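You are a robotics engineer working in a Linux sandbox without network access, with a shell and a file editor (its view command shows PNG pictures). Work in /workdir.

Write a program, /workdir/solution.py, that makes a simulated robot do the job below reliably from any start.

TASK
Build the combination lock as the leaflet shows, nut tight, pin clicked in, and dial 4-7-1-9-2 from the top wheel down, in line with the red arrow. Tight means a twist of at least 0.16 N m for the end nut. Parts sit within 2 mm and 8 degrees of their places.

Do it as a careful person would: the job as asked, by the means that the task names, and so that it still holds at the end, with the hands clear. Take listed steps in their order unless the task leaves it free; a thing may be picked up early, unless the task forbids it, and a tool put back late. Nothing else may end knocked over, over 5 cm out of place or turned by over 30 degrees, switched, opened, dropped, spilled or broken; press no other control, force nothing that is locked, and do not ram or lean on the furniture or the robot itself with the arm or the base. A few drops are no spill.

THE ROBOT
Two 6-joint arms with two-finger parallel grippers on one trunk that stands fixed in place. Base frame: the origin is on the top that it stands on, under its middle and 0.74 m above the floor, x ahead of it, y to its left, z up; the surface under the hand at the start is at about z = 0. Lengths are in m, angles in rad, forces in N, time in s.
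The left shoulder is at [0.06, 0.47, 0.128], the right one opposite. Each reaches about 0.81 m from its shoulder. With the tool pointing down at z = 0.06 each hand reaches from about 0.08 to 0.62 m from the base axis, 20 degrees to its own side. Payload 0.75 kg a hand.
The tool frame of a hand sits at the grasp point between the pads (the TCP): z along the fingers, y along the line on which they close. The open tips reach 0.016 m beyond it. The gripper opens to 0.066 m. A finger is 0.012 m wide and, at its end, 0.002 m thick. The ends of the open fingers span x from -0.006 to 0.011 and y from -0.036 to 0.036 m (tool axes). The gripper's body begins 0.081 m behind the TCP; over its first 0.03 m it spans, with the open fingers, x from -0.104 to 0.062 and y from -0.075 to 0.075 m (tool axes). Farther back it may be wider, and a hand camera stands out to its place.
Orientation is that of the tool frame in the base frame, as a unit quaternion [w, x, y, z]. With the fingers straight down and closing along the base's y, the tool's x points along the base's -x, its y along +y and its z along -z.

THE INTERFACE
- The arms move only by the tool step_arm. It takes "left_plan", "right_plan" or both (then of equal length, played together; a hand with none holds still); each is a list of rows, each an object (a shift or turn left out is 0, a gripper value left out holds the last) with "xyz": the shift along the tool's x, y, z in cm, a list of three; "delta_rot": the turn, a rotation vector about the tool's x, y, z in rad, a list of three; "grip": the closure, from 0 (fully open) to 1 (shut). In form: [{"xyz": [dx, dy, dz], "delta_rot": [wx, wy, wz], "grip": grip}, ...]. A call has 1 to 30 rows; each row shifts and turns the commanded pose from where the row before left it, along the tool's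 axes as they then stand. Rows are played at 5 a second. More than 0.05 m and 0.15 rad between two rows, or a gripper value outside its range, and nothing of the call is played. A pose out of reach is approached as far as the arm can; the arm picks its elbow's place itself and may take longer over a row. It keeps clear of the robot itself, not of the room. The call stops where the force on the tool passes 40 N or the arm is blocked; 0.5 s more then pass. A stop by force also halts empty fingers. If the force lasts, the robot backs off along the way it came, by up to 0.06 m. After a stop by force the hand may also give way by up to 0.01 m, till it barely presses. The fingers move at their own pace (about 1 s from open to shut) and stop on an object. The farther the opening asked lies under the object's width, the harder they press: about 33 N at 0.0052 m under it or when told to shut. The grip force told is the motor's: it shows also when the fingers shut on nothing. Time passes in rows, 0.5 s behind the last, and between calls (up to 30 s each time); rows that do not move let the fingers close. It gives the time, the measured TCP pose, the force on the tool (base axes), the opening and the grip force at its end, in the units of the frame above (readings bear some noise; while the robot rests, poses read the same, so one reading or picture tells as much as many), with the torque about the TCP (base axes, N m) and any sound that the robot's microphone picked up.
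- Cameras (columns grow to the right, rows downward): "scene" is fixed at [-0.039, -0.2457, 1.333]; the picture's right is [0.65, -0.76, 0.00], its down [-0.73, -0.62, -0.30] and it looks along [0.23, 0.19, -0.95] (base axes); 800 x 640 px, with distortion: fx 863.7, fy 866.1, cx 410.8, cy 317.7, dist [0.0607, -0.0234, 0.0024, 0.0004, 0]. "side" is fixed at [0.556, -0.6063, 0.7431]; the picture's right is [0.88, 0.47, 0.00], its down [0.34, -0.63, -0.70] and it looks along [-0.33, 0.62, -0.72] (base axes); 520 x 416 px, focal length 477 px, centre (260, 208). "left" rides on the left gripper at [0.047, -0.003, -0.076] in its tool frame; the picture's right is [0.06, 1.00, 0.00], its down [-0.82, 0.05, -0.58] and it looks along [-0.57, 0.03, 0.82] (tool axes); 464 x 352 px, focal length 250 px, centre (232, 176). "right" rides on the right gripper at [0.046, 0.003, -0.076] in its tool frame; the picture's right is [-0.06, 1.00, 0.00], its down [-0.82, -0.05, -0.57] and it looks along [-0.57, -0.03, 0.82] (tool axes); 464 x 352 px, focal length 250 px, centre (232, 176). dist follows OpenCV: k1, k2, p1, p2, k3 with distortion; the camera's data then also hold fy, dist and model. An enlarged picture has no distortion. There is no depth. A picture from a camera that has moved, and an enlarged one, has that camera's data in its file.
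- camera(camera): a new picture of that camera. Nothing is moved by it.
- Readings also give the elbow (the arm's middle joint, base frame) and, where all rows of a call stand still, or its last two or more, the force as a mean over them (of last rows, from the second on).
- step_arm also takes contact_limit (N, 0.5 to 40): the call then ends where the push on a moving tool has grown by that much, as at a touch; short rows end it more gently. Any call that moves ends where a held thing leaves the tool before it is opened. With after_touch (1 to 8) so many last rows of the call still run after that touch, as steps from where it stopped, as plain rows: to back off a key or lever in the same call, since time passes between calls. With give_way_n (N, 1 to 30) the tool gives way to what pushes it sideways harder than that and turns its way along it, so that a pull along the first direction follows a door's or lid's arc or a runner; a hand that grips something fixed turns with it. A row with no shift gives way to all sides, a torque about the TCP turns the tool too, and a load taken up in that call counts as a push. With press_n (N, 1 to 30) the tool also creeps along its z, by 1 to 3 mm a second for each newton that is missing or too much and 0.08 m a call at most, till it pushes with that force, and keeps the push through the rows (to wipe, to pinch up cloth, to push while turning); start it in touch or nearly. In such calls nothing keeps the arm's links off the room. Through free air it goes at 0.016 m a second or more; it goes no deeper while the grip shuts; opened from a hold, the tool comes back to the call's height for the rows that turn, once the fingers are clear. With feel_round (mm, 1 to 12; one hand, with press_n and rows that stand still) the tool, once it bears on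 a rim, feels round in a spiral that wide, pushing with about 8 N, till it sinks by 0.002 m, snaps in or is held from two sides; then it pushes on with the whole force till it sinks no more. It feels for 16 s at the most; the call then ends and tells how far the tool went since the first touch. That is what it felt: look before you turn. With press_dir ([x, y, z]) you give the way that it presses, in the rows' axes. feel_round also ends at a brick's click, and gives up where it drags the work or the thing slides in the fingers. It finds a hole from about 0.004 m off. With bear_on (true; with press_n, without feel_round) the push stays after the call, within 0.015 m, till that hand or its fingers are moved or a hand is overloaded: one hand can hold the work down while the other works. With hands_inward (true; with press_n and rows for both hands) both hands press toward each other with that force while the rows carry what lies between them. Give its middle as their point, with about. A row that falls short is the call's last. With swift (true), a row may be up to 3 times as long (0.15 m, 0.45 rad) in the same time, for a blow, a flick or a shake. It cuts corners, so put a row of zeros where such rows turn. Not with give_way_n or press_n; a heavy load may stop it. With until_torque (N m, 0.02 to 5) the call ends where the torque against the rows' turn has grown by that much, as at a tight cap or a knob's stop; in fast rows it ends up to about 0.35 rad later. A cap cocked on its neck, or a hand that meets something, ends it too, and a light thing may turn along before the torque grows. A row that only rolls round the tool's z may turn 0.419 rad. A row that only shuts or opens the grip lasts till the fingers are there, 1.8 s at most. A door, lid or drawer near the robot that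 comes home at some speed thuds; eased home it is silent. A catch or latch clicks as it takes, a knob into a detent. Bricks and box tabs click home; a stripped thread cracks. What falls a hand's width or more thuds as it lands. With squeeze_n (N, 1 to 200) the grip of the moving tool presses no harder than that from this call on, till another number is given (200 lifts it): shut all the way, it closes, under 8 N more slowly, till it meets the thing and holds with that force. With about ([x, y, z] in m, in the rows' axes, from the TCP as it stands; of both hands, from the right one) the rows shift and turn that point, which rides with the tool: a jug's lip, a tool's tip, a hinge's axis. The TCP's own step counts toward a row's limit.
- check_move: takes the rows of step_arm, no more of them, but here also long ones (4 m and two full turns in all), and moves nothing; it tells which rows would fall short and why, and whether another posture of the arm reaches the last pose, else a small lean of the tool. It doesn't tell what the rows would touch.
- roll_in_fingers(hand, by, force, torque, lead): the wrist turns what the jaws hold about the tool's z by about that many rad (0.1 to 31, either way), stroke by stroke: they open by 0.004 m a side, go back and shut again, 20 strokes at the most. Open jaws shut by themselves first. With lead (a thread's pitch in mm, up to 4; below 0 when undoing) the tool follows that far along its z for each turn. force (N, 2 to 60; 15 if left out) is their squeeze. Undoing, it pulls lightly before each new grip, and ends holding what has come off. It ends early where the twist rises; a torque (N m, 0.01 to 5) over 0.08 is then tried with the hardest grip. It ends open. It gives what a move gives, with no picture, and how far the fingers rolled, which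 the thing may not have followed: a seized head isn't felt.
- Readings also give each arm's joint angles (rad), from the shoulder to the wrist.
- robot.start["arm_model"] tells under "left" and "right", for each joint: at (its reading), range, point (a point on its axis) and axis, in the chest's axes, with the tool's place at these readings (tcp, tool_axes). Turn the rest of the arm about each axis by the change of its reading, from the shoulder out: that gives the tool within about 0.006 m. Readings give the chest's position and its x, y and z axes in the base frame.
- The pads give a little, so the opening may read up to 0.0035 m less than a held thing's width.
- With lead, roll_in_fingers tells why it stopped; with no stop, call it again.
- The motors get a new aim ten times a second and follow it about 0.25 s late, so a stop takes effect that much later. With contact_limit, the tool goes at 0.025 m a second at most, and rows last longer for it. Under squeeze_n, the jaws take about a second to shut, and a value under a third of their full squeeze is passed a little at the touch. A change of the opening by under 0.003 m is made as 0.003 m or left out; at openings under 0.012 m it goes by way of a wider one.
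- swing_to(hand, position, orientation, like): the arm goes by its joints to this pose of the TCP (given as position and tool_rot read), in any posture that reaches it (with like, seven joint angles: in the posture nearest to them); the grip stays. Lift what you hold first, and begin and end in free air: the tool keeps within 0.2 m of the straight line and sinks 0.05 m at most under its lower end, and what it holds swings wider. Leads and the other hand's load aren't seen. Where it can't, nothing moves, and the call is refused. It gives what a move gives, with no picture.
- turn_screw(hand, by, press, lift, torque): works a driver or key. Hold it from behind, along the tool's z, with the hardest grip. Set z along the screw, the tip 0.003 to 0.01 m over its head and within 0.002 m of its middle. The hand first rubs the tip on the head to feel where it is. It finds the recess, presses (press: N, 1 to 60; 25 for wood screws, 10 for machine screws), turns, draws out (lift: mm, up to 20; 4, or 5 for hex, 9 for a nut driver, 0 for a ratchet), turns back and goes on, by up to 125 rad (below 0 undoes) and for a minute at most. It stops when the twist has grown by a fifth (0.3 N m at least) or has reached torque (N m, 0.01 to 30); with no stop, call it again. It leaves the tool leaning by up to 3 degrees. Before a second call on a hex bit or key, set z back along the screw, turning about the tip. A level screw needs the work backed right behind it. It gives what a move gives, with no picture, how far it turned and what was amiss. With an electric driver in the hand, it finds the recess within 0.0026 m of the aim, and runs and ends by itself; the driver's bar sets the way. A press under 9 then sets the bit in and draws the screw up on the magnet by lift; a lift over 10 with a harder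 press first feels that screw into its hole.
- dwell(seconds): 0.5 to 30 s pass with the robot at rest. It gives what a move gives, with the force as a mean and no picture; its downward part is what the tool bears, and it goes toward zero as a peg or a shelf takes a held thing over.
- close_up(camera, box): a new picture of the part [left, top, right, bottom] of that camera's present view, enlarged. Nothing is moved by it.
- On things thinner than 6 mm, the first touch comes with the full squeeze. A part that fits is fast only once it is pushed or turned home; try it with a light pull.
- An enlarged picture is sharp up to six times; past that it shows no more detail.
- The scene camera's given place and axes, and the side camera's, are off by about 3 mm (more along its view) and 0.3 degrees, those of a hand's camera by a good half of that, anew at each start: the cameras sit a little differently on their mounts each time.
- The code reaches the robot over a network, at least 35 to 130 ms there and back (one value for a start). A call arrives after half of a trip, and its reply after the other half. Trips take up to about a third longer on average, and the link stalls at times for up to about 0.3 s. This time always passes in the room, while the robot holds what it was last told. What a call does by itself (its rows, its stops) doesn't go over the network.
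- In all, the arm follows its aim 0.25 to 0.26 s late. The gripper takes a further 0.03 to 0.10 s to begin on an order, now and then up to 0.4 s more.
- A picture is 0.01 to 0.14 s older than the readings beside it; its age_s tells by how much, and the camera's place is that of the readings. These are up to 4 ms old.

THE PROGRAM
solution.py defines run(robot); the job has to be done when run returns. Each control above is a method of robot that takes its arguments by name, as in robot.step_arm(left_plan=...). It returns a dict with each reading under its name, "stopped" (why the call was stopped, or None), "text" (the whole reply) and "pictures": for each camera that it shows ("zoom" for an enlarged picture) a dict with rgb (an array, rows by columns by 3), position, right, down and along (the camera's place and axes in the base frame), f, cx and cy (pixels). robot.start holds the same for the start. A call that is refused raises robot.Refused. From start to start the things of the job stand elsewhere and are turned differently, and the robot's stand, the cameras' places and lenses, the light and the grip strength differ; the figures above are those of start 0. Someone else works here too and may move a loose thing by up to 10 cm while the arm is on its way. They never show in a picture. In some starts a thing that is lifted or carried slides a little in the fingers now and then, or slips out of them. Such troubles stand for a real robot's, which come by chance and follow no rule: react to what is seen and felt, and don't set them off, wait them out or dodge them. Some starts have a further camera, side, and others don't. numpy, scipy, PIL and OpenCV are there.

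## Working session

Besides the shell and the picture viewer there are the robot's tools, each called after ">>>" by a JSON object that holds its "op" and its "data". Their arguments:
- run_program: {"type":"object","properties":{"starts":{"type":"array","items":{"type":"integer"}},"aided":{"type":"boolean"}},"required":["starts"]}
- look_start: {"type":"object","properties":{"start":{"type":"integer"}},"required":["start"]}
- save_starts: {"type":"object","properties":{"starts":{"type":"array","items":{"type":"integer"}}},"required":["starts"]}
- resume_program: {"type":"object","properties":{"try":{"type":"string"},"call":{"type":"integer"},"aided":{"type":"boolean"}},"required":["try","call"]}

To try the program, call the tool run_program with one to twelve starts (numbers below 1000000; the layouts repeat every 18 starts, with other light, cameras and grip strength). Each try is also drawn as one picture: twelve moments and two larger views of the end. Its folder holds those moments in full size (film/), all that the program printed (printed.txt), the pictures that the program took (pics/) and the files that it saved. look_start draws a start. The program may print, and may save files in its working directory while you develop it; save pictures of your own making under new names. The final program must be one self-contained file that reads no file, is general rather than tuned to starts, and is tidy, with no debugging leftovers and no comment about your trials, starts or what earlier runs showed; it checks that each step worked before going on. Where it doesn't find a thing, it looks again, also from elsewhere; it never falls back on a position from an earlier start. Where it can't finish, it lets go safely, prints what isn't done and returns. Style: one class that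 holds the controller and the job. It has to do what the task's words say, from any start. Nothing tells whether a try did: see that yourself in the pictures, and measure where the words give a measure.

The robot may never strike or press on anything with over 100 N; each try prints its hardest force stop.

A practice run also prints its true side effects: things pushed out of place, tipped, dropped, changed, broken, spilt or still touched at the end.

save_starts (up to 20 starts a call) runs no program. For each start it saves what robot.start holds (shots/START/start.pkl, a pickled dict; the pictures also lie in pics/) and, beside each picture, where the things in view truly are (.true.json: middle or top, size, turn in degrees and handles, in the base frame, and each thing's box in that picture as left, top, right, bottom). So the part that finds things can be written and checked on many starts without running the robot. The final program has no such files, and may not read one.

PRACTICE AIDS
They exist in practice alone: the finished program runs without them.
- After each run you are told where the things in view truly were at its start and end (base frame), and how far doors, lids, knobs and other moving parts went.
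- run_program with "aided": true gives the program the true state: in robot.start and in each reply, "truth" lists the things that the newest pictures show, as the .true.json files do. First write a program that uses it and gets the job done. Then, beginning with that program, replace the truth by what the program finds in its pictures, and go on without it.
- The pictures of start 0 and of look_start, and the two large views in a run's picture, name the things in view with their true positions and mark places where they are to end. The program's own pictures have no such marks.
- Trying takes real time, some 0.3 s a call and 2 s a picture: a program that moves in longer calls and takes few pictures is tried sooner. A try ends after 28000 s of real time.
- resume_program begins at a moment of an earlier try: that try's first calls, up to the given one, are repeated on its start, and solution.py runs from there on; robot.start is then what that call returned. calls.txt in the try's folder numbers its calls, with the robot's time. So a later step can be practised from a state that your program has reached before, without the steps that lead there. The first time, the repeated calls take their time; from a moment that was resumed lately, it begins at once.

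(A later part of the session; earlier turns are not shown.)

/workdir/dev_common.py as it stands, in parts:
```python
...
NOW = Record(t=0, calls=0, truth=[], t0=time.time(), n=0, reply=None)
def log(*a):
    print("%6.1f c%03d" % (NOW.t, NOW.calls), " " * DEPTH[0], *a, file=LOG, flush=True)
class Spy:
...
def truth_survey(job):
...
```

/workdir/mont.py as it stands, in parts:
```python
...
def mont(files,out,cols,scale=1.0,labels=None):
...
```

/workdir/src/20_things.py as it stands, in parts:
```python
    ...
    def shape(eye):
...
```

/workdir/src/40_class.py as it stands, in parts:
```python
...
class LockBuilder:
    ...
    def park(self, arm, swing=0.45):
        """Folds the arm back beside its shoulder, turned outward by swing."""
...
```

```bash
cd /workdir && sed -n 330,800p src/40_class.py
```

```text
        return fit_shape([view], shape, seen, [0.6 * MM] * 3 + [0.004] * 3, arm.lock, (3, 2, 2)).frame

    def visit_lock(self, arm, yaw, lean, back, height):
        """Brings the hand over the lock, leaning it farther where the arm is too short."""
        facing = bearing(arm.chain, arm.lock[:3, 3])
        for more in (0, 0.15, 0.3, 0.45, 0.6):
            heading = facing + yaw * np.sign(facing) * (1 - more)
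            spot = arm.lock[:3, 3] + [-back * np.cos(heading), -back * np.sin(heading), height]
            goal = tool_pose(spot, heading, lean - more)
            if stretch(arm.chain, goal) < 0.97:
                return self.travel(arm, goal)
        return False

    def learn_lock(self, arm):
        """Looks at the lock from several sides, which tells the arm's errors."""
        seen, extra = 0, 0.03 * (self.count == len(STACK))
        for yaw, lean, back, height in ((0, -0.25, 0.03, 0.17), (-0.9, -0.1, 0.015, 0.145), (0.6, -0.2, 0.015, 0.145),
                                        (0, -0.7, 0.04, 0.13), (-0.4, 0, 0.0, 0.135), (0.3, -0.4, 0.05, 0.15)):
            if seen < 5 and self.visit_lock(arm, yaw, lean, back, height + extra):
                view = self.look(arm, carry(arm.lock, [0, 0, 0.05]), 0.09 if seen else 0.13)
                seen += self.sight_lock(arm, view, 0.012 if seen else 0.04) is not None
        if seen < 2:
            raise RuntimeError("the %s hand's camera does not find the lock" % arm.name)
        arm.knows_lock = True

    def sight_part(self, arm, part):
        """Finds a loose part from above it and notes its pose; tells whether it was there."""
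        kind, reach = PARTS[part.kind], 0.035 if len(arm.sightings) < 3 else 0.02
        view = self.look(arm, carry(part.frame, [0, 0, 0.8 * kind.height * MM]), reach + 0.025)
        yaws = np.arange(12) * np.pi / 12 if part.kind == "hub" else [0]
        guesses = [nudge(part.frame, np.r_[0, 0, z, 0, 0, yaw]) for yaw in yaws for z in np.linspace(-reach, reach, 5) / 2.5]
        start, _ = search_shape(view, kind.shape, guesses, reach)
        fit = fit_shape([view], kind.shape, start, LOOSE_FIT)
        if fit.support < 0.6:
            return False
        level = part.frame[2, 3]
        truth = upright(np.r_[part.frame[:2, 3], level], yaw_of(fit.frame))
        place = 0.003 if part.surveyed else 0.1
        seen = self.learn(arm, view, fit, truth, [place, place, 0.2 * MM, 0.004, 0.004, 1])
        flat = upright(np.r_[seen[:2, 3], level], yaw_of(seen))
        part.frame = fit_shape([view], kind.shape, seen, [0.01, 0.01, 0.5 * MM, 0.005, 0.005, 0.2], flat, (3, 2, 2)).frame
        part.frame = upright(np.r_[part.frame[:2, 3], level], yaw_of(part.frame))
        part.surveyed = False
        return True

    def sight_held(self, arm, view=None):
        """Measures how the part sits in the fingers; tells whether it is there."""
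        kind = PARTS[arm.held.kind]
        if abs(arm.gap - kind.width) > 4.5:
            return False
        if view is None:
            middle = carry(self.tool(arm) @ arm.held.frame, [0, 0, kind.height / 2 * MM])
            view = self.look(arm, middle, 0.035 if arm.held.kind != "pin" else 0.05)
        axes = np.kron(np.eye(2), view.tool[:3, :3])
        spread = axes @ np.diag(np.square([0.003, 0.7 * MM, 0.003, 0.015, 0.08, 0.1])) @ axes.T
        known, shape = view.tool @ arm.held.frame, kind.shape
        place = carry(invert(arm.lock), known[:3, 3]) / MM
        on_spindle = np.hypot(*place[:2]) < 8 and place[2] < SPINDLE_TOP - 9
        if on_spindle:
            shape = threaded(shape, place[2])
        fit = fit_shape([view], shape, known, spread)
        if fit.support < (0.45 if on_spindle else 0.7):
            guesses = [nudge(known, axes @ np.r_[0, 0, z, 0, tilt, 0]) for z in (-0.004, 0, 0.004) for tilt in (-0.3, 0, 0.3)]
            start, _ = search_shape(view, shape, guesses, 0.012)
            other = fit_shape([view], shape, start, 4 * spread)
            fit = other if other.support > fit.support + 0.05 else fit
        if fit.support < (0.4 if on_spindle else 0.5):
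            return False
        arm.held.frame = invert(view.tool) @ fit.frame
        return True

    # ------------------------------------------------------------ picking and placing

    def grasp_pose(self, part, yaw, lean):
        tips = (PARTS[part.kind].tips + 5 * abs(np.sin(lean))) * MM
        return tool_pose(carry(part.frame, [0, 0, tips]), yaw, lean, 0.5 if part.kind == "nut" else PAD_X)

    def strain(self, arm, tool, above=0.04):
        """How awkward a pose is for the arm; infinite where it is out of reach."""
        need = max(stretch(arm.chain, tool), stretch(arm.chain, lift(tool, above)))
        twist = abs(wrap(np.arctan2(-tool[0, 1], tool[1, 1]) - bearing(arm.chain, tool[:3, 3])))
        if need > 0.975 or need < 0.3 or twist > 2.8:
            return np.inf
        return 30 * max(need - 0.93, 0) + 0.08 * twist ** 2

    def mounting_turn(self, arm, hold):
        """The best turn of a part held so about the lock's axis, and how awkward mounting it then is."""
        turns = [0, np.pi] if STACK[self.count] == "hub" else np.arange(24) * np.pi / 12
        options = []
        for angle in turns:
            tool = arm.lock @ upright([0, 0, (SPINDLE_TOP + 4) * MM], angle) @ invert(hold)
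            aside = wrap(np.arctan2(-tool[0, 1], tool[1, 1]) - 0.8 * bearing(arm.chain, arm.lock[:3, 3]))
            options.append((self.strain(arm, tool, 0.012) + 0.5 * aside ** 2, angle))
        return min(options)[::-1]

    def plan_grasp(self, arm, part, to_mount):
        """The best way for arm to take part: its cost and the tool's pose, or None."""
        boxes, balls, options = hand_boxes(PARTS[part.kind].opening), self.obstacles(arm, but=part), []
        for lean in PARTS[part.kind].leans if to_mount else (-0.35, -0.55, -0.75, -0.17, 0.0):
            mounting = None
            for yaw in np.arange(36) * np.pi / 18:
                tool = self.grasp_pose(part, yaw, lean)
                cost = self.strain(arm, tool, 0.06 if part.kind == "pin" else 0.04)
                if not np.isfinite(cost):
                    continue
                if to_mount and (mounting is None or part.kind == "hub"):
                    mounting = self.mounting_turn(arm, invert(tool) @ part.frame)[1]
                cost += mounting + 2 * abs(lean) if to_mount else 4 * abs(lean + 0.4)
                if np.isfinite(cost):
                    room = min(clearance(lift(tool, height), boxes, balls) for height in (0, 0.02, 0.04))
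                    if room > 2 * MM:
                        options.append((cost + 150 * max(0.012 - room, 0), tool))
        for cost, tool in sorted(options, key=lambda option: option[0]):
            if posture(arm.chain, tool, arm.errors) is not None:
                return Record(cost=cost, tool=tool, arm=arm, part=part)
        return None

    def best_grasp(self, kind, to_mount):
        plans = [self.plan_grasp(arm, part, to_mount) for arm in self.arms for part in self.loose if part.kind == kind]
        return min((plan for plan in plans if plan is not None), key=lambda plan: plan.cost, default=None)

    def pick(self, arm, part, to_mount):
        """Takes a loose part and lifts it; tells whether the hand holds it."""
        kind = PARTS[part.kind]
        for _ in range(3):
            plan = self.plan_grasp(arm, part, to_mount)
            hover = 0.06 if len(arm.sightings) < 3 else 0.035
            while plan is not None and stretch(arm.chain, lift(plan.tool, hover)) > 0.975:
                hover -= 0.004
            if plan is None or not self.travel(arm, lift(plan.tool, hover), kind.opening + 8):
                return False
            planned, practised = part.frame, len(arm.sightings) > 2
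            if not self.sight_part(arm, part):
                return False
            change = offset(part.frame, planned)
            turned = part.kind == "hub" and to_mount and abs(wrap(change[5], np.pi)) > 0.3
            if practised and np.linalg.norm(change[:2]) < 0.012 and not turned:
                break
        goal = nudge(plan.tool, np.r_[change[:2], 0, 0, 0, 0])
        self.steer(arm, lift(goal, 0.016), opening=kind.opening)
        self.settle(arm, goal, 1.2 * MM)
        if self.lower(arm, lift(goal, -0.6 * MM), 0.009) > 0.004:
            self.rise(arm, 0.03)
            return False
        self.grip(arm, 0)
        arm.held = Record(kind=part.kind, frame=invert(self.tool(arm)) @ part.frame)
        arm.held.frame[1, 3] = 0
        self.loose = [other for other in self.loose if other is not part]
        self.rise(arm, 0.045 if part.kind == "pin" else 0.035)
        return self.sight_held(arm)

    def let_go(self, arm, rise):
        self.grip(arm, PARTS[arm.held.kind].opening)
        arm.held = None
        self.rise(arm, rise)

    def free_spot(self, arm):
        """Where arm can lay down what it holds so that it is best mounted from there: the part's pose, or None."""
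        balls, boxes, options = self.obstacles(arm), hand_boxes(PARTS[arm.held.kind].opening), []
        low = balls[balls[:, 2] < 0.1]
        nearer = min(self.arms, key=lambda other: np.linalg.norm(other.chain.shoulder - self.lock[:3, 3]))
        for spot in (np.array([x, y, 0]) for x in np.arange(0.08, 0.5, 0.02) for y in np.arange(-0.3, 0.31, 0.02)):
            room = np.min(np.linalg.norm(low[:, :2] - spot[:2], axis=1) - low[:, 3])
            ahead = upright(spot, yaw_of(tool_pose(spot, bearing(arm.chain, spot), 0) @ arm.held.frame))
            cost = (self.strain(nearer, tool_pose(spot, bearing(nearer.chain, spot), 0), 0.06)
                    + self.strain(arm, ahead @ invert(arm.held.frame)) + 40 * max(0.07 - room, 0))
            if room > 0.033 and np.isfinite(cost):
                options.append((cost + 0.5 * np.linalg.norm(spot - self.lock[:3, 3]), ahead))
        found = []
        for cost, ahead in sorted(options, key=lambda option: option[0])[:25]:
            for frame in (ahead @ upright([0, 0, 0], angle) for angle in (0, 0.4, -0.4, 0.8, -0.8)):
                tool = frame @ invert(arm.held.frame)
                if (np.isfinite(self.strain(arm, tool)) and posture(arm.chain, tool, arm.errors) is not None
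                        and min(clearance(lift(tool, height), boxes, balls) for height in (0, 0.02, 0.04)) > 0.012):
                    plan = self.plan_grasp(nearer, Record(kind=arm.held.kind, frame=frame), True)
                    found += [(cost + plan.cost, frame)] if plan is not None else []
                    break
            if len(found) == 5:
                break
        return min(found, key=lambda option: option[0], default=(0, None))[1]

    def lay_down(self, arm):
        """Lays the held ring on a free spot of the table; tells whether it did."""
        spot = self.free_spot(arm)
        if spot is None or not self.travel(arm, lift(spot, 0.03) @ invert(arm.held.frame)) or not self.sight_held(arm):
            return False
        goal = spot @ invert(arm.held.frame)
        self.lower(arm, lift(goal, 0.004))
        self.lower(arm, lift(goal, -0.007), 0.005)
        there = self.tool(arm) @ arm.held.frame
        self.loose.append(Record(kind=arm.held.kind, frame=upright(np.r_[there[:2, 3], 0], yaw_of(there)), surveyed=False))
        self.let_go(arm, 0.035)
        return True

    def fetch(self, kind):
        """Gets a part into a hand that can mount it, by way of a free spot if need be; gives that arm, or None."""
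        plan = self.best_grasp(kind, True)
        if kind != "pin" and (plan is None or plan.cost > AWKWARD):
            relay = self.best_grasp(kind, False)
            if relay is not None:
                self.make_room(relay.arm)
                if not (self.pick(relay.arm, relay.part, False) and self.lay_down(relay.arm)):
                    return None
                plan = self.best_grasp(kind, True)
        if plan is None:
            return None
        self.make_room(plan.arm)
        if not plan.arm.knows_lock:
            self.learn_lock(plan.arm)
        return plan.arm if self.pick(plan.arm, plan.part, True) else None

    # ------------------------------------------------------------ building

    def aim_at_lock(self, arm, angle, height):
        """Looks at the held part and the lock; gives the tool's pose for the part at height on the spindle."""
        view = self.look(arm, carry(arm.lock, [0, 0, 0.06]), 0.065)
        if not self.sight_held(arm):
            return None
        self.hide_held(arm, view)
        lock = self.sight_lock(arm, view)
        return (arm.lock if lock is None else lock) @ upright([0, 0, height * MM], angle) @ invert(arm.held.frame)

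    def pass_rim(self, arm, angle, rim, depth):
        """Gets the held part past an edge at height rim by depth (mm), feeling for the way with small offsets."""
        for x, y, twist in PECKS:
            goal = self.aim_at_lock(arm, angle + twist * (arm.held.kind == "hub"), rim)
            if goal is None:
                return False
            goal = nudge(goal, np.r_[arm.lock[:3, :3] @ [x * MM, y * MM, 0], 0, 0, 0])
            self.settle(arm, goal, 1.5 * MM)
            self.lower(arm, lift(goal, 3.5 * MM))
            self.settle(arm, goal, 0.7 * MM, 4)
            if self.lower(arm, lift(goal, -depth * MM), 0.005) < (depth - 3.5) * MM:
                return True
            self.rise(arm, 7 * MM)
        return False

    def thread_on(self, arm):
        """Puts the held ring on the spindle and carries it down to its seat; tells whether it sits there."""
        kind, seat = STACK[self.count], SEATS[self.count]
        angle, _ = self.mounting_turn(arm, arm.held.frame)
        if not self.travel(arm, arm.lock @ upright([0, 0, (SPINDLE_TOP + 14) * MM], angle) @ invert(arm.held.frame)):
            return False
        for rim in {"hub": [SPINDLE_TOP, 100], "wheel": [SPINDLE_TOP, seat + 9], "collar": [SPINDLE_TOP]}[kind]:
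            if not self.pass_rim(arm, angle, rim, 7):
                return False
        here = self.tool(arm)
        goal = lift(here, seat * MM - (here @ arm.held.frame)[2, 3])
        for twist in (0, 0.02, -0.02, 0):
            if self.lower(arm, goal, 0.008) < 3 * MM:
                break
            self.rise(arm, 4 * MM)
            goal = self.aim_at_lock(arm, angle + twist, seat)
            if goal is None:
                return False
        self.let_go(arm, (SPINDLE_TOP + 8) * MM - (self.tool(arm) @ arm.held.frame)[2, 3])
        return True
```

```bash
cd /workdir && cat dev_common.py && cat t4.py && cat t5.py && cat t6.py && cat vis.py dbg.py mont.py build.sh
```

```text
# ================================================================ development only
import pickle, time, sys, os, traceback
np.set_printoptions(precision=2, suppress=True, linewidth=220)
LOG = open("log.txt", "w")
U6 = np.array([1e3] * 3 + [57.3] * 3)
DEPTH = [0]
NOW = Record(t=0, calls=0, truth=[], t0=time.time(), n=0, reply=None)
def log(*a):
    print("%6.1f c%03d" % (NOW.t, NOW.calls), " " * DEPTH[0], *a, file=LOG, flush=True)
class Spy:
    def __init__(s, robot):
        s.robot = robot; s.start = robot.start; s.Refused = robot.Refused
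        NOW.truth = robot.start.get("truth", [])
    def __getattr__(s, name):
        f = getattr(s.robot, name)
        def call(**kw):
            r = f(**kw); NOW.calls += 1; NOW.t = r.get("time", NOW.t)
            if r.get("truth"): NOW.truth = r["truth"]
            if name not in ("close_up", "camera", "check_move"):
                NOW.reply = r
                odd = {k: v for k, v in r.items() if v is not None and not any(k.startswith(p) for p in ("left_", "right_", "chest", "time", "text", "pictures", "truth", "stops so far")) and "joints allow" not in k}
                if odd: log("   !!", name, odd)
            if name == "check_move" and "every row" not in r["text"]: log("   check_move:", r["text"][:200])
            return r
        return call
def draw(view, items, scale=1.5):
    im = (255 * (view.rgb[..., ::-1] / 255.) ** 0.65).astype(np.uint8); im = cv2.resize(im, None, fx=scale, fy=scale, interpolation=cv2.INTER_CUBIC)
    m = cv2.resize(view.free, im.shape[1::-1], interpolation=0); im[(m == 0) & (cv2.dilate(m, np.ones((3, 3))) > 0)] = (255, 128, 0)
    for k, (shape, frame) in enumerate(items):
        for p in outline(view, shape, frame)[1]:
            cv2.circle(im, tuple(np.round(np.clip(((p + .5) * scale - .5) * 16, -1e6, 1e6)).astype(int).tolist()), 16, [(0, 0, 255), (0, 255, 0), (255, 0, 255)][k % 3], -1, cv2.LINE_AA, 4)
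    return im
_fit = fit_shape
FITS = []; KEEP = False; NOW.kind = None
def fit_shape(views, shape, start, *a, **k):
    f = _fit(views, shape, start, *a, **k)
    FITS.append((views[0], shape, f)); del FITS[:-8]
    return f
def snap(tag):
    if not FITS: return
    v, s, f = FITS[-1]; NOW.n += 1
    cv2.imwrite("d%03d_c%03d_%s.jpg" % (NOW.n, NOW.calls, tag), draw(v, [(s, f.frame)]))
    if KEEP: pickle.dump((v.rgb, v.frame, v.focal, v.centre, np.packbits(v.free), f.frame, getattr(v, "tool", None), getattr(s, "tag", None), NOW.kind), open("d%03d_%s.pkl" % (NOW.n, tag), "wb"))
    return "sup " + " ".join("%.2f/%d" % (x[2].support, x[2].count) for x in FITS if x[0] is v) + " d%03d" % NOW.n
def short(x):
    if isinstance(x, np.ndarray) and x.shape == (4, 4): return "[%.1f %.1f %.1f]" % tuple(x[:3, 3] * 1e3)
    if isinstance(x, Record): return getattr(x, "name", None) or getattr(x, "kind", None) or ("cost %.2f" % x.cost if hasattr(x, "cost") else "rec")
    if isinstance(x, (float, np.floating)): return "%.4f" % x
    return str(x)[:60]
def trace(name, after=None, quiet=False):
    f = getattr(LockBuilder, name, None)
    if f is None: return
    def g(self, *a, **k):
        if not quiet: log(name, *[short(x) for x in a], *["%s=%s" % (n, short(x)) for n, x in k.items()])
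        DEPTH[0] += 1; NOW.kind = self.count
        try: r = f(self, *a, **k)
        finally: DEPTH[0] -= 1
        extra = after(self, r, *a, **k) if after else ""
        if quiet or r is not None or extra: log(name, "->", short(r), extra)
        return r
    setattr(LockBuilder, name, g)
def _steer(self, r, arm, goal, *a, **k):
    t = self.tool(arm); m = self.miss(arm, goal)
    return "z %.1f miss %s sag %s F %s gap %.1f" % (t[2, 3] * 1e3, (m * U6).round(1), (arm.sag * 1e3).round().astype(int), arm.force, arm.gap)
trace("steer", _steer, True); trace("travel", _steer, True)
trace("grip", lambda s, r, arm, o: "gap %.1f z %.1f" % (arm.gap, s.tool(arm)[2, 3] * 1e3), True)
def _res(s, arm): return "res %s" % (s.explain(arm, arm.sightings[-1])[0] * U6).round(2) if arm.sightings else ""
trace("sight_lock", lambda s, r, arm, v, *a: "%s %s %s" % (snap("lock"), _res(s, arm), "" if r is None else "local %s" % (offset(r, arm.lock) * U6).round(2)), True)
trace("sight_part", lambda s, r, arm, p: "%s %s %s yaw %.1f" % (snap("part"), _res(s, arm), short(p.frame), np.degrees(yaw_of(p.frame))), True)
trace("sight_fingers", lambda s, r, arm: "%s %s" % (snap("fingers"), arm.errors[12:] * 1e3), True)
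trace("sight_held", lambda s, r, arm, *a: "%s held %s gap %.1f" % (snap("held"), (offset(arm.held.frame @ pose(axes=DOWN), np.eye(4))[:3] * 1e3).round(2), arm.gap) + " axis %s yaw %.1f" % (np.degrees(arm.held.frame[:2, 2]).round(1), np.degrees(np.arctan2(arm.held.frame[1, 0], arm.held.frame[0, 0]))), True)
trace("best_grasp", lambda s, r, *a: "" if r is None else "%s %s lean %.2f" % (r.arm.name, short(r.part.frame), np.arccos(-r.tool[2, 2])), True); trace("free_spot", None, True)
for _n in ("pick", "thread_on", "learn_lock", "lower", "settle", "let_go", "pass_rim", "fetch", "lay_down", "park"): trace(_n)
KINDS = {"wheel hub": "hub", "number wheel": "wheel", "thrust collar": "collar", "end nut": "nut", "locking pin": "pin"}
def truth_survey(job):
    things = {(t["name"], tuple(t["centre"])): t for t in job.robot.start["truth"] if "combination" in t["name"]}
    for cam in ("scene", "side"):
        try: r = job.robot.camera(camera=cam)
        except Exception: continue
        for t in r["truth"]: things[t["name"], tuple(t["centre"])] = t
    job.loose = []; pickle.dump(list(things.values()), open("truth%03d.pkl" % NOW.calls, "wb"))
    for t in things.values():
        c, yaw = np.array(t["centre"]), np.radians(t["yaw"] + 90)
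        if t["name"] == "combination lock body" and job.lock is None: job.lock = upright([c[0] + 0.0017, c[1], 0], yaw)
    for t in things.values():
        c, yaw = np.array(t["centre"]), np.radians(t["yaw"] + 90)
        if t["name"] == "pin stand": job.stand = upright([c[0], c[1], 0], yaw)
        elif "leaflet" in t["name"]: job.leaflet = upright([c[0], c[1], 0], yaw) @ pose([-0.0965, 0, 0])
        elif t["name"] in KINDS and np.linalg.norm(c[:2] - job.lock[:2, 3]) > 0.01:
            job.loose.append(Record(kind=KINDS[t["name"]], frame=upright([c[0], c[1], t["foot_top_z"][0]], yaw), surveyed=True))
def near_lock(job):
    for t in NOW.truth:
        if np.linalg.norm(np.array(t["centre"][:2]) - job.lock[:2, 3]) < 0.04:
            log("   TRUE", t["name"], t["centre"], t["yaw"], t["tilt"], t["foot_top_z"])

def save_state(job):
    state = {k: v for k, v in job.__dict__.items() if k != "robot"}
    pickle.dump(state, open("state_%02d_c%d.pkl" % (job.count, NOW.calls), "wb")); log("STATE saved", job.count, NOW.calls)
def load_state(robot, path):
    job = LockBuilder.__new__(LockBuilder); job.__dict__.update(pickle.load(open(path, "rb"))); job.robot = Spy(robot)
    NOW.calls = int(path.split("_c")[-1][:-4])
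    return job
def save_tiles(job):
    for name in ("scene", "side"):
        if name in job.robot.start["pictures"]:
            h, w = np.asarray(job.robot.start["pictures"][name]["rgb"]).shape[:2]
            tiles = [job.robot.camera(camera=name)["pictures"][name]]
            for i in range(4 if name == "scene" else 0):
                for j in range(4):
                    tiles.append(job.robot.close_up(camera=name, box=[round(i * w * 2 / 9), round(j * h * 2 / 9), round(i * w * 2 / 9 + w / 3), round(j * h * 2 / 9 + h / 3)])["pictures"]["zoom"])
            pickle.dump((tiles, [(a.chain, a.joints) for a in job.arms]), open("tiles_%s.pkl" % name, "wb"))
def show(job, arm, tag, z=.105, extent=.04):
    v = job.look(arm, carry(arm.lock, [0, 0, z]), extent); NOW.n += 1
    cv2.imwrite("d%03d_c%03d_%s.jpg" % (NOW.n, NOW.calls, tag), draw(v, [(lock_shape(job.count), arm.lock)])); tops()
    pickle.dump((v.rgb, v.frame, v.focal, v.centre, np.packbits(v.free), arm.lock, v.tool, None, job.count), open("d%03d_%s.pkl" % (NOW.n, tag), "wb"))
    pickle.dump(NOW.truth, open("d%03d_%s.truth" % (NOW.n, tag), "wb"))
    return v
def tops():
    log("   TRUE", *["%s %s %s %s;" % (t["name"][-4:], t["centre"], t["yaw"], t["tilt"]) for t in NOW.truth if t["name"] in ("end nut", "combination lock body", "locking pin")])
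LEADS = []
_play = LockBuilder.play
def play(self, arm, frames, *a, **k):
    ok = _play(self, arm, frames, *a, **k)
    if ok:
        q = inverse(arm.chain, arm.aim @ invert(invert(forward(arm.chain, arm.joints)[0]) @ arm.read), arm.joints)
        if q is not None: LEADS.append(np.r_[arm.joints, q - arm.joints, forward(arm.chain, arm.joints)[1].T @ np.r_[arm.force, NOW.reply[arm.name + "_wrist_torque"]]])
        if len(LEADS) % 10 == 0: np.save("leads.npy", LEADS)
    return ok
LockBuilder.play = play
def run(robot):
    job = LockBuilder(Spy(robot))
    try:
        for arm in job.arms: job.park(arm)
        save_tiles(job)
        truth_survey(job)
        for arm in job.arms:
            arm.lock = job.lock; job.sight_fingers(arm)
        fails = 0
        while job.count < 11 and fails < 4:
            arm = job.fetch(STACK[job.count])
            if arm is not None and job.thread_on(arm):
                job.count += 1; job.look(arm, carry(job.lock, [0, 0, .06]), .06); near_lock(job); save_state(job)
            else:
                fails += 1; log("FAILED")
                for arm in job.arms:
                    if arm.held is not None:
                        if abs(arm.gap - PARTS[arm.held.kind].width) < 4.5: raise RuntimeError("still held")
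                        job.let_go(arm, 0.02)
                    job.park(arm)
                truth_survey(job)
    except Exception:
        log(traceback.format_exc())
    log("real time", time.time() - NOW.t0)
def roll(job, arm, angle, step=0.4, **options):
    count = int(np.ceil(abs(angle) / step)); q = arm.joints[5]; aim, sag = arm.aim, arm.sag
    frames = [arm.aim @ upright([0, 0, 0], angle * (k + 1) / count) for k in range(count)]
    ok = job.play(arm, frames, **options); r = NOW.reply
    lag = yaw_of(invert(arm.read) @ arm.aim)
    log("roll %.2f ok %s moved %.3f q6 %.3f lag %.4f torque %.3f F %s gap %.1f grip %.1f tool %s" % (angle, ok, arm.joints[5] - q, arm.joints[5], lag, np.array(r[arm.name + "_wrist_torque"]) @ arm.read[:3, 2], arm.force, arm.gap, r[arm.name + "_grasp_force"], short(job.tool(arm))))
    if not ok: arm.sag = sag; log(r["stopped"])
    return ok
def regrip(job, arm, q6, squeeze):
    job.grip(arm, 42); roll(job, arm, q6 - arm.joints[5])
    show(job, arm, "open")
    z = [t["foot_top_z"][0] for t in NOW.truth if t["name"] == "end nut"][0]
    here = job.tool(arm); arm.held = None
    goal = tool_pose(carry(arm.lock, [0, 0, z + 0.003]), np.arctan2(-here[0, 1], here[1, 1]), 0, 0)
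    job.steer(arm, goal); job.lower(arm, goal); job.settle(arm, goal, 0.7 * MM, 4)
    job.play(arm, [arm.aim], 0, squeeze_n=squeeze)
def run(robot):
    job = load_state(robot, "/workdir/runs/016_start3/state_11_c539.pkl")
    try:
        arm = job.arms[1]
        angle, _ = job.mounting_turn(arm, arm.held.frame)
        goal = job.aim_at_lock(arm, angle, SPINDLE_TOP)
        job.lower(arm, lift(goal, -7 * MM), 0.004); show(job, arm, "nut")
        roll(job, arm, 2.4 - arm.joints[5], 0.1, until_torque=0.1); show(job, arm, "roll")
        for k in range(12):
            regrip(job, arm, -1.2, 10)
            ok = roll(job, arm, 3.0, 0.1001, until_torque=0.1); show(job, arm, "roll")
            if not ok: break
        regrip(job, arm, 0, 200); save_state(job)
        for k in range(14):
            roll(job, arm, 0.03); 
            t = np.array(NOW.reply[arm.name + "_wrist_torque"]) @ arm.read[:3, 2]
            if t < -0.42: break
        show(job, arm, "tight")
        job.grip(arm, 42); job.rise(arm, 0.02); job.count = 12; save_state(job)
        arm = job.fetch("pin"); save_state(job)
        angle, _ = job.mounting_turn(arm, arm.held.frame)
        job.travel(arm, arm.lock @ upright([0, 0, (SPINDLE_TOP + 10) * MM], angle) @ invert(arm.held.frame))
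        if job.pass_rim(arm, angle, SPINDLE_TOP, 9):
            here = job.tool(arm); goal = lift(here, 67 * MM - (here @ arm.held.frame)[2, 3])
            job.lower(arm, goal, 0.006); show(job, arm, "pin"); save_state(job)
    except Exception:
        log(traceback.format_exc())
    np.save("leads.npy", LEADS)
    log("real time", time.time() - NOW.t0)
def roll(job, arm, angle, step=0.4, **options):
    count = int(np.ceil(abs(angle) / step)); q = arm.joints[5]; aim, sag = arm.aim, arm.sag
    frames = [arm.aim @ upright([0, 0, 0], angle * (k + 1) / count) for k in range(count)]
    ok = job.play(arm, frames, **options); r = NOW.reply
    log("roll %.2f ok %s moved %.3f q6 %.3f torque %.3f F %s gap %.1f grip %.1f tool %s" % (angle, ok, arm.joints[5] - q, arm.joints[5], np.array(r[arm.name + "_wrist_torque"]) @ arm.read[:3, 2], arm.force, arm.gap, r[arm.name + "_grasp_force"], short(job.tool(arm))))
    if not ok: arm.sag = sag; log(r["stopped"])
    return ok
def wheels():
    log("   WHEELS", [(round(t["centre"][2] * 1e3), t["yaw"]) for t in sorted(NOW.truth, key=lambda t: t["centre"][2]) if t["name"] in ("number wheel", "thrust collar", "end nut")])
def run(robot):
    job = load_state(robot, "/workdir/runs/018_start3/state_12_c664.pkl")
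    try:
        arm = job.arms[1]
        job.steer(arm, job.tool(arm)); job.grip(arm, 30); show(job, arm, "open")
        pin = [t for t in NOW.truth if t["name"] == "locking pin"][0]; z = pin["foot_top_z"][0]; arm.held = None
        here = job.tool(arm); yaw = np.arctan2(-here[0, 1], here[1, 1])
        goal = tool_pose(carry(arm.lock, [0, 0, z + 0.053]), yaw, 0)
        job.lower(arm, goal); job.settle(arm, goal, 0.7 * MM, 4); job.grip(arm, 0)
        sag = arm.sag
        for k in range(40):
            here = job.tool(arm)
            job.steer(arm, lift(goal, here[2, 3] - goal[2, 3] - 0.004), pace=0.004)
            if arm.force[2] > 30 or any("sound" in k or "click" in str(v) for k, v in NOW.reply.items() if k != "text"): break
        show(job, arm, "pushed")
        for k in range(4):
            arm.sag = sag + (arm.sag - sag) * (0.5 if k < 3 else 0); job.steer(arm, lift(goal, job.tool(arm)[2, 3] - goal[2, 3]))
        job.grip(arm, 44); show(job, arm, "in"); job.count = 13; job.rise(arm, 0.03); save_state(job)
        for yaw, lean in ((-0.6, -0.7), (0, -0.7), (0.6, -0.7), (0, -0.4)):
            job.visit_lock(arm, yaw, lean, 0.03, 0.14); v = show(job, arm, "digits", 0.07, 0.045); wheels()
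        yaw = 0.4
        job.travel(arm, tool_pose(carry(arm.lock, [0, 0, 0.15]), yaw, 0, 0), 44)
        for k, squeeze in ((4, 5), (3, 5), (2, 10), (1, 5), (0, 5)):
            goal = tool_pose(carry(arm.lock, [0, 0, (SEATS[2 * k + 1] + (2 if k else 6)) * MM]), yaw, 0, 0)
            job.lower(arm, goal); job.settle(arm, goal, 0.6 * MM, 4); show(job, arm, "before", 0.07, 0.045); wheels()
            job.play(arm, [arm.aim], 0, squeeze_n=squeeze); roll(job, arm, 1.0, 0.15); show(job, arm, "turned", 0.07, 0.045); wheels()
            job.grip(arm, 44); roll(job, arm, -1.0)
        show(job, arm, "end", 0.07, 0.045); wheels()
    except Exception:
        log(traceback.format_exc())
    np.save("leads.npy", LEADS)
    log("real time", time.time() - NOW.t0)
import glob as _g
exec(''.join(open(f).read() for f in sorted(_g.glob('/workdir/src/[123]*.py'))))
import pickle
def load_view(f):
    rgb,frame,focal,centre,free,fit,tool,tag,count=pickle.load(open(f,'rb'))
    v=make_view(dict(rgb=rgb,position=frame[:3,3],right=frame[:3,0],down=frame[:3,1],along=frame[:3,2],f=focal[0],fy=focal[1],cx=centre[0]+.5,cy=centre[1]+.5))
    v.free=np.unpackbits(free)[:rgb.shape[0]*rgb.shape[1]].reshape(rgb.shape[:2]).copy();v.tool=tool;v.count=count
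    return v,fit
from vis import *
import pickle,glob,json
from mont import mont
np.set_printoptions(precision=3,suppress=True,linewidth=200)
def draw(view,items,scale=2,crop=None):
    im=(255*(view.rgb[...,::-1]/255.)**0.65).astype(np.uint8);im=cv2.resize(im,None,fx=scale,fy=scale,interpolation=cv2.INTER_CUBIC)
    im[cv2.resize(view.free,None,fx=scale,fy=scale,interpolation=0)==0,0]=110
    allp=[]
    for k,(shape,frame) in enumerate(items):
        _,px,_=outline(view,shape,frame);allp.append(px)
        for p in px: cv2.circle(im,tuple(np.round(np.clip(((p+.5)*scale-.5)*16,-1e6,1e6)).astype(int)),14,[(0,0,255),(0,255,0),(255,0,255),(0,255,255)][k%4],-1,cv2.LINE_AA,4)
    if crop:
        c=((allp[0].min(0)+allp[0].max(0))/2*scale);im=cv2.getRectSubPix(im,(crop,crop),tuple(np.round(c).tolist()))
    return im
def calibrate(obs,mk,dims,free,it=6,widths=(5,4,3,2,2,2)):
    """obs: list of [view,frame]; mk(dims)->shape. Joint fit of dims and poses."""
    for w in widths:
        H=np.eye(len(free))*0.05;g=np.zeros(len(free));st=[]
        for o in obs:
            v,F=o;eye=carry(invert(F),v.frame[:3,3]);C,S=mk(dims)(eye);vis=unhidden(C,S,eye)
            P=carry(F,C[vis,:3]);px=project(v,P);al=unit(project(v,carry(F,C[vis,:3]+1e-4*C[vis,3:]))-px);n=al[:,::-1]*[1,-1]
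            ok=in_sight(v,px);m,s=find_edges(v,px,n,w);W=ok*np.clip((s-.1)/.3,0,1)/(1+(m/(.3*w))**2)**2
            A=pixel_jacobian(v,P,F[:3,3],n);B=[]
            for k in free:
                d=dict(dims);d[k]+=0.01;B.append(np.sum((project(v,carry(F,mk(d)(eye)[0][vis,:3]))-px)*n,1)/0.01)
            B=np.array(B).T;Ai=np.linalg.inv(A.T@(A*W[:,None])+np.diag([1e4]*3+[1e3]*3));AB=A.T@(B*W[:,None]);Am=A.T@(W*m)
            H+=B.T@(B*W[:,None])-AB.T@Ai@AB;g+=B.T@(W*m)-AB.T@Ai@Am;st.append((Ai,AB,Am))
        x=np.linalg.solve(H,g)
        for k,dx in zip(free,x): dims[k]+=dx
        for o,(Ai,AB,Am) in zip(obs,st): o[1]=nudge(o[1],Ai@(Am-AB@x))
    sd=np.sqrt(np.diag(np.linalg.inv(H)))
    print(' '.join(f'{k}={dims[k]:.2f}({s:.2f})' for k,s in zip(free,sd)))
import sys,cv2,numpy as np
def mont(files,out,cols,scale=1.0,labels=None):
    ims=[cv2.imread(f) if isinstance(f,str) else f for f in files]
    ims=[cv2.resize(i,None,fx=scale,fy=scale,interpolation=cv2.INTER_AREA if scale<1 else cv2.INTER_CUBIC) for i in ims]
    h=max(i.shape[0] for i in ims);w=max(i.shape[1] for i in ims)
    rows=(len(ims)+cols-1)//cols
    M=np.zeros((rows*h,cols*w,3),np.uint8)
    for k,i in enumerate(ims):
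        i=i.copy()
        if i.ndim==2: i=cv2.cvtColor(i,cv2.COLOR_GRAY2BGR)
        lab=labels[k] if labels else (files[k].split('/')[-1][:-4] if isinstance(files[k],str) else str(k))
        cv2.putText(i,lab,(3,14),0,0.45,(0,255,255),1)
        M[k//cols*h:k//cols*h+i.shape[0],k%cols*w:k%cols*w+i.shape[1]]=i
    cv2.imwrite(out,M)
if __name__=='__main__':
    mont(sys.argv[4:],sys.argv[1],int(sys.argv[2]),float(sys.argv[3]))
#!/bin/bash
# build.sh [test.py]: joins the sources; with an argument, the development tail is added
cd /workdir
if [ -n "$1" ]; then cat src/*.py dev_common.py "$@" > solution.py; else cat src/*.py > solution.py; fi
python3 -c "import ast;ast.parse(open('solution.py').read())"
```

```bash
cd /workdir && ls runs shots/0 shots/0/pics runs/019_start3 | head -150; cat shots/0/pics/*scene*.true.json | head -80
```

```text
runs:
002_start0
003_start0
004_start0
005_start0
006_start0
007_start6
008_start3
008_start8
009_start3
009_start8
010_start10
010_start3
011_start3
011_start8
012_start3
012_start8
013_start16
013_start4
014_start0
014_start1
014_start3
014_start5
015_start1
015_start3
015_start5
016_start3
017_start3
018_start3
019_start3

runs/019_start3:
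calls.txt
d001_c667_open.jpg
d001_open.pkl
d001_open.truth
d002_c691_pushed.jpg
d002_pushed.pkl
d002_pushed.truth
d003_c697_in.jpg
d003_in.pkl
d003_in.truth
d004_c701_digits.jpg
d004_digits.pkl
d004_digits.truth
d005_c704_digits.jpg
d005_digits.pkl
d005_digits.truth
d006_c707_digits.jpg
d006_digits.pkl
d006_digits.truth
d007_c710_digits.jpg
d007_digits.pkl
d007_digits.truth
d008_before.pkl
d008_before.truth
d008_c718_before.jpg
d009_c721_turned.jpg
d009_turned.pkl
d009_turned.truth
d010_before.pkl
d010_before.truth
d010_c729_before.jpg
d011_c732_turned.jpg
d011_turned.pkl
d011_turned.truth
d012_before.pkl
d012_before.truth
d012_c738_before.jpg
d013_c741_turned.jpg
d013_turned.pkl
d013_turned.truth
d014_before.pkl
d014_before.truth
d014_c747_before.jpg
d015_c750_turned.jpg
d015_turned.pkl
d015_turned.truth
d016_before.pkl
d016_before.truth
d016_c758_before.jpg
d017_c761_turned.jpg
d017_turned.pkl
d017_turned.truth
d018_c764_end.jpg
d018_end.pkl
d018_end.truth
film
film.png
leads.npy
log.txt
pics
printed.txt
solution.py
state_13_c698.pkl

shots/0:
pics
start.pkl

shots/0/pics:
000_left.json
000_left.png
000_left.true.json
000_right.json
000_right.png
000_right.true.json
000_scene.json
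000_scene.png
000_scene.true.json
000_side.json
000_side.png
000_side.true.json
{"time_s": 0.0, "things": [{"name": "wheel hub", "centre": [0.322, 0.243, 0.006], "size": [0.03, 0.03, 0.011], "yaw": -57.0, "tilt": 0, "foot_top_z": [0.0, 0.011], "box": [321, 213, 339, 229]}, {"name": "number wheel", "centre": [0.407, 0.086, 0.004], "size": [0.034, 0.034, 0.008], "yaw": -135.0, "tilt": 0, "foot_top_z": [0.0, 0.009], "box": [424, 230, 444, 251]}, {"name": "wheel hub", "centre": [0.395, 0.234, 0.006], "size": [0.03, 0.03, 0.011], "yaw": 40.0, "tilt": 0, "foot_top_z": [0.0, 0.011], "box": [354, 185, 371, 202]}, {"name": "number wheel", "centre": [0.293, 0.079, 0.004], "size": [0.034, 0.034, 0.008], "yaw": -29.0, "tilt": 0, "foot_top_z": [0.0, 0.009], "box": [381, 282, 403, 304]}, {"name": "wheel hub", "centre": [0.278, 0.351, 0.006], "size": [0.03, 0.03, 0.011], "yaw": 167.0, "tilt": 0, "foot_top_z": [0.0, 0.011], "box": [256, 192, 274, 209]}, {"name": "number wheel", "centre": [0.358, -0.168, 0.004], "size": [0.034, 0.034, 0.008], "yaw": 96.0, "tilt": 0, "foot_top_z": [0.0, 0.009], "box": [525, 348, 548, 370]}, {"name": "wheel hub", "centre": [0.509, -0.063, 0.006], "size": [0.03, 0.03, 0.011], "yaw": 76.0, "tilt": 0, "foot_top_z": [0.0, 0.011], "box": [533, 244, 552, 261]}, {"name": "number wheel", "centre": [0.259, -0.339, 0.004], "size": [0.034, 0.034, 0.008], "yaw": -116.0, "tilt": 0, "foot_top_z": [0.0, 0.009], "box": [573, 466, 598, 489]}, {"name": "wheel hub", "centre": [0.294, -0.036, 0.006], "size": [0.03, 0.03, 0.011], "yaw": -96.0, "tilt": 0, "foot_top_z": [0.0, 0.011], "box": [438, 328, 456, 346]}, {"name": "number wheel", "centre": [0.286, -0.255, 0.004], "size": [0.034, 0.034, 0.008], "yaw": -62.0, "tilt": 0, "foot_top_z": [0.0, 0.009], "box": [541, 417, 564, 440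]}, {"name": "thrust collar", "centre": [0.479, 0.088, 0.004], "size": [0.034, 0.034, 0.008], "yaw": 59.0, "tilt": 0, "foot_top_z": [0.0, 0.008], "box": [450, 200, 471, 220]}, {"name": "end nut", "centre": [0.323, 0.162, 0.005], "size": [0.03, 0.03, 0.01], "yaw": 141.0, "tilt": 0, "foot_top_z": [0.0, 0.01], "box": [357, 239, 375, 257]}, {"name": "locking pin", "centre": [0.403, -0.274, 0.044], "size": [0.018, 0.018, 0.075], "yaw": -86.0, "tilt": 0, "foot_top_z": [0.006, 0.081]}, {"name": "combination lock body", "centre": [0.368, -0.03, 0.063], "size": [0.034, 0.037, 0.105], "yaw": -90.0, "tilt": 0, "foot_top_z": [0.01, 0.115], "box": [463, 273, 486, 307]}, {"name": "pin stand", "centre": [0.403, -0.274, 0.017], "size": [0.06, 0.056, 0.034], "yaw": -86.0, "tilt": 0, "foot_top_z": [0.0, 0.034], "box": [623, 369, 638, 393]}, {"name": "combination lock leaflet", "centre": [0.649, -0.01, 0.133], "size": [0.42, 0.193, 0.265], "yaw": -89.0, "tilt": 0, "foot_top_z": [0.0, 0.265], "box": [438, -14, 752, 290]}]}
```

```bash
cd /workdir && mkdir -p v && python3 -c "
import pickle,cv2,numpy as np
from mont import mont
ims=[];labs=[]
for s in range(18):
    d=pickle.load(open(f'shots/{s}/start.pkl','rb'))
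    p=d['pictures']['scene']
    ims.append(cv2.resize(np.asarray(p['rgb'])[...,::-1],(500,400),interpolation=cv2.INTER_AREA));labs.append(str(s))
    print(s,np.round(p['position'],2),np.round(p['along'],2),round(p['f']),p['rgb'].shape,'side' in d['pictures'])
mont(ims[:12],'v/a.jpg',4,1.0,labs)
"

```

```text
0 [-0.04 -0.25  1.33] [ 0.23  0.19 -0.95] 864 (640, 800, 3) True
1 [-0.08 -0.05  1.34] [ 0.26  0.11 -0.96] 864 (640, 800, 3) True
2 [-0.04  0.01  1.04] [ 0.22 -0.   -0.97] 864 (640, 800, 3) True
3 [ 0.5  -0.45  1.01] [-0.24  0.29 -0.93] 662 (640, 800, 3) True
4 [ 0.04 -0.16  1.03] [ 0.15 -0.02 -0.99] 720 (640, 800, 3) True
5 [-0.15  0.26  1.  ] [ 0.23 -0.2  -0.95] 705 (640, 800, 3) True
6 [ 0.35 -0.    1.44] [ 0.  0. -1.] 864 (640, 800, 3) True
7 [-0.05 -0.12  1.03] [ 0.19  0.13 -0.97] 781 (640, 800, 3) True
8 [-0.13  0.33  1.12] [ 0.31 -0.26 -0.91] 621 (640, 800, 3) True
9 [0.01 0.07 1.04] [ 0.13 -0.02 -0.99] 694 (640, 800, 3) True
10 [ 0.5  -0.22  1.06] [-0.2   0.11 -0.97] 674 (640, 800, 3) True
11 [0.01 0.18 1.04] [ 0.26 -0.14 -0.96] 765 (640, 800, 3) True
12 [-0.27 -0.07  1.48] [ 0.3   0.03 -0.95] 864 (640, 800, 3) True
13 [0.02 0.23 1.03] [ 0.2  -0.18 -0.96] 578 (640, 800, 3) True
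14 [-0.19 -0.1   1.37] [ 0.33  0.05 -0.94] 864 (640, 800, 3) True
15 [-0.14  0.02  1.05] [ 0.19  0.04 -0.98] 618 (640, 800, 3) True
16 [-0.03 -0.09  1.04] [ 0.23  0.11 -0.97] 759 (640, 800, 3) True
17 [0.01 0.22 1.03] [ 0.13 -0.15 -0.98] 536 (640, 800, 3) True
```

View /workdir/v/a.jpg

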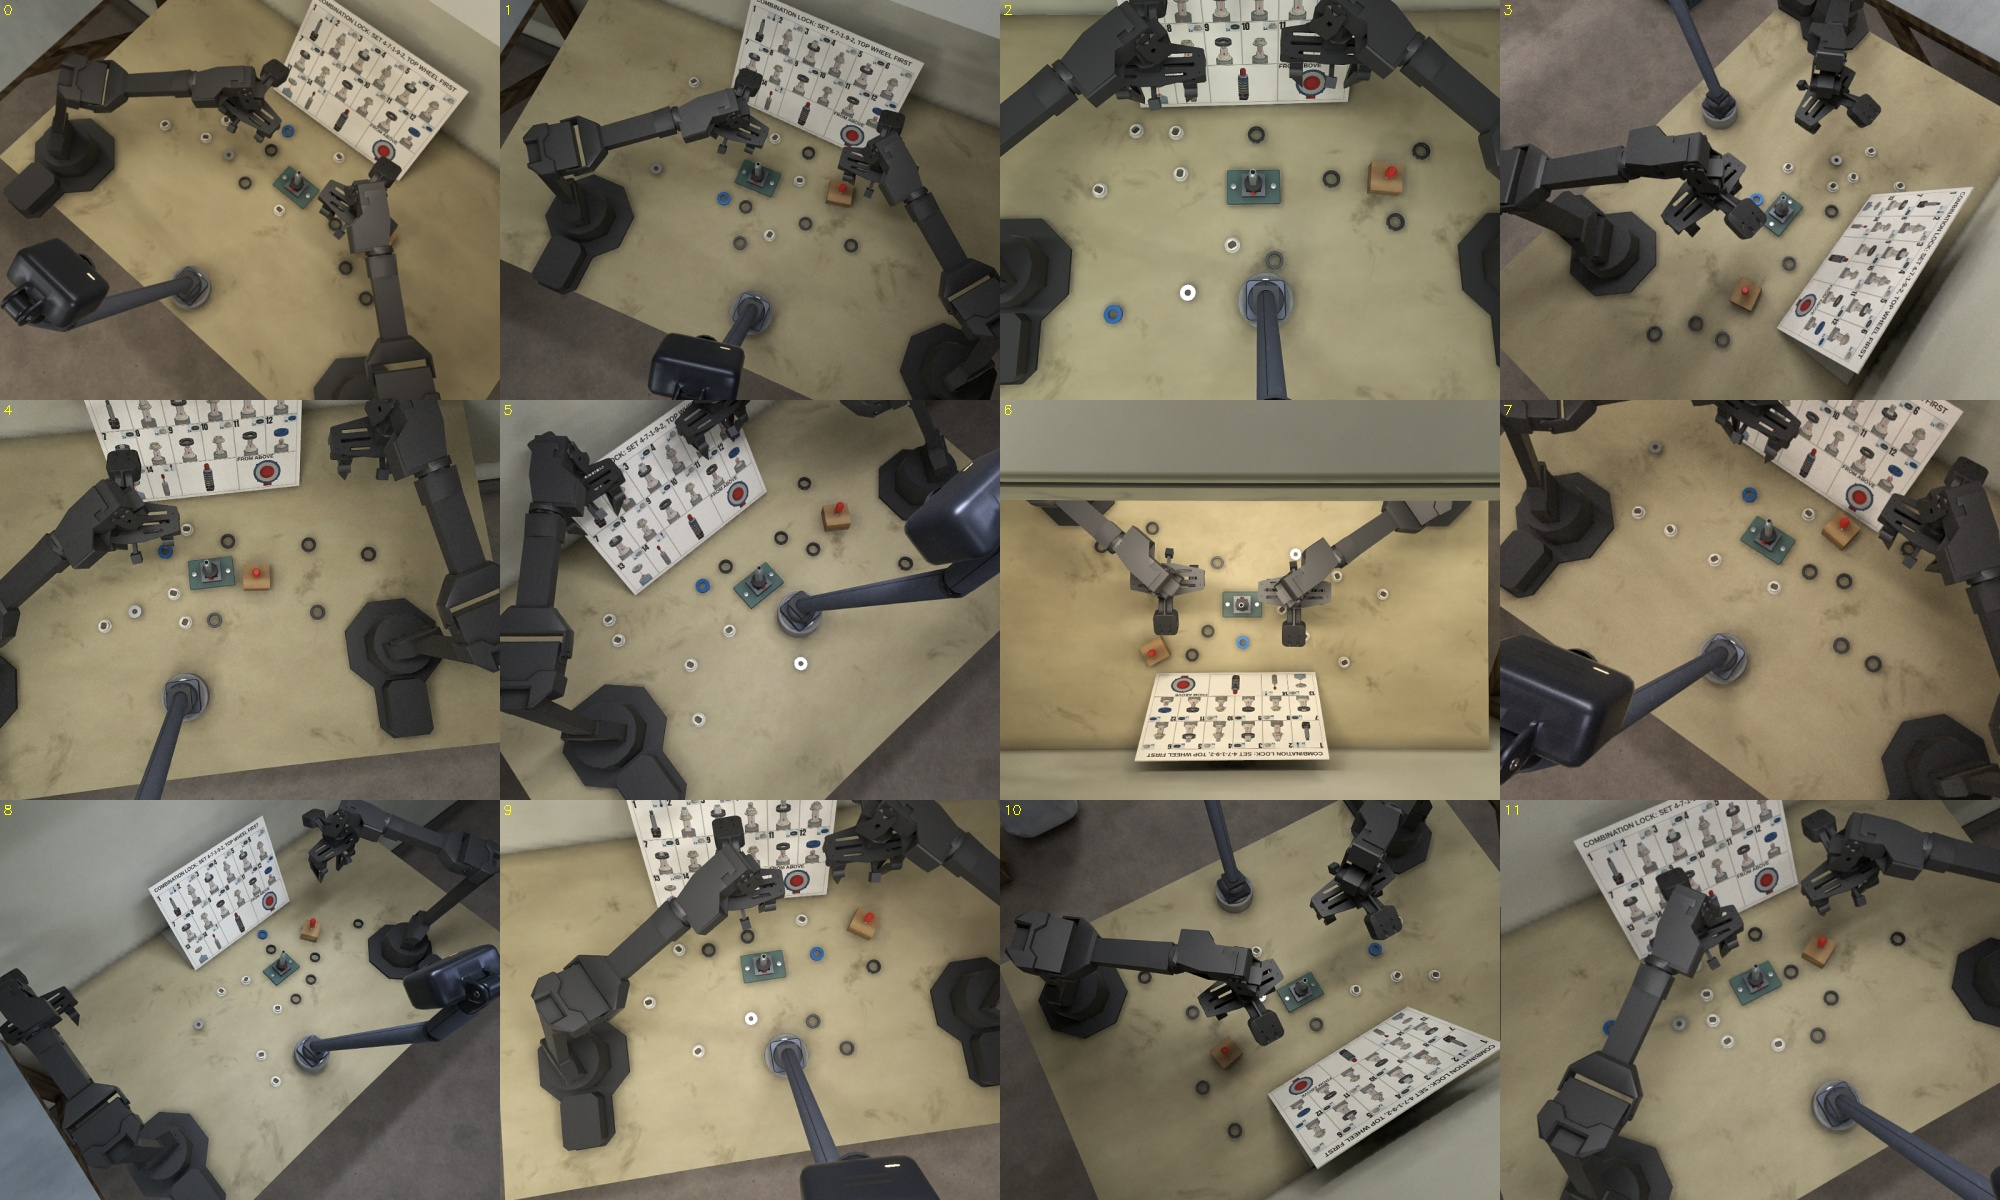

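```bash
cd /workdir && cat > t7.py <<'EOF'
def run(robot):
    job = LockBuilder(Spy(robot))
    try:
        for arm in job.arms: job.park(arm)
        for name, n in (("scene", 4), ("side", 3)):
            if name in job.robot.start["pictures"]:
                h, w = np.asarray(job.robot.start["pictures"][name]["rgb"]).shape[:2]
                tiles = [job.robot.camera(camera=name)["pictures"][name]]
                share = 1 / 3 if n == 4 else 0.42
                for a in np.linspace(0, 1 - share, n):
                    for b in np.linspace(0, 1 - share, n):
                        tiles.append(job.robot.close_up(camera=name, box=[round(a * w), round(b * h), round((a + share) * w), round((b + share) * h)])["pictures"]["zoom"])
                pickle.dump((tiles, [(a.chain, a.joints) for a in job.arms]), open("tiles_%s.pkl" % name, "wb"))
        truth_survey(job)
    except Exception:
        log(traceback.format_exc())
    log("real time", time.time() - NOW.t0)
EOF
./build.sh t7.py; df -h /workdir | tail -1
```

```text
/dev/vda        252G  2.3G   79G   3% /
```

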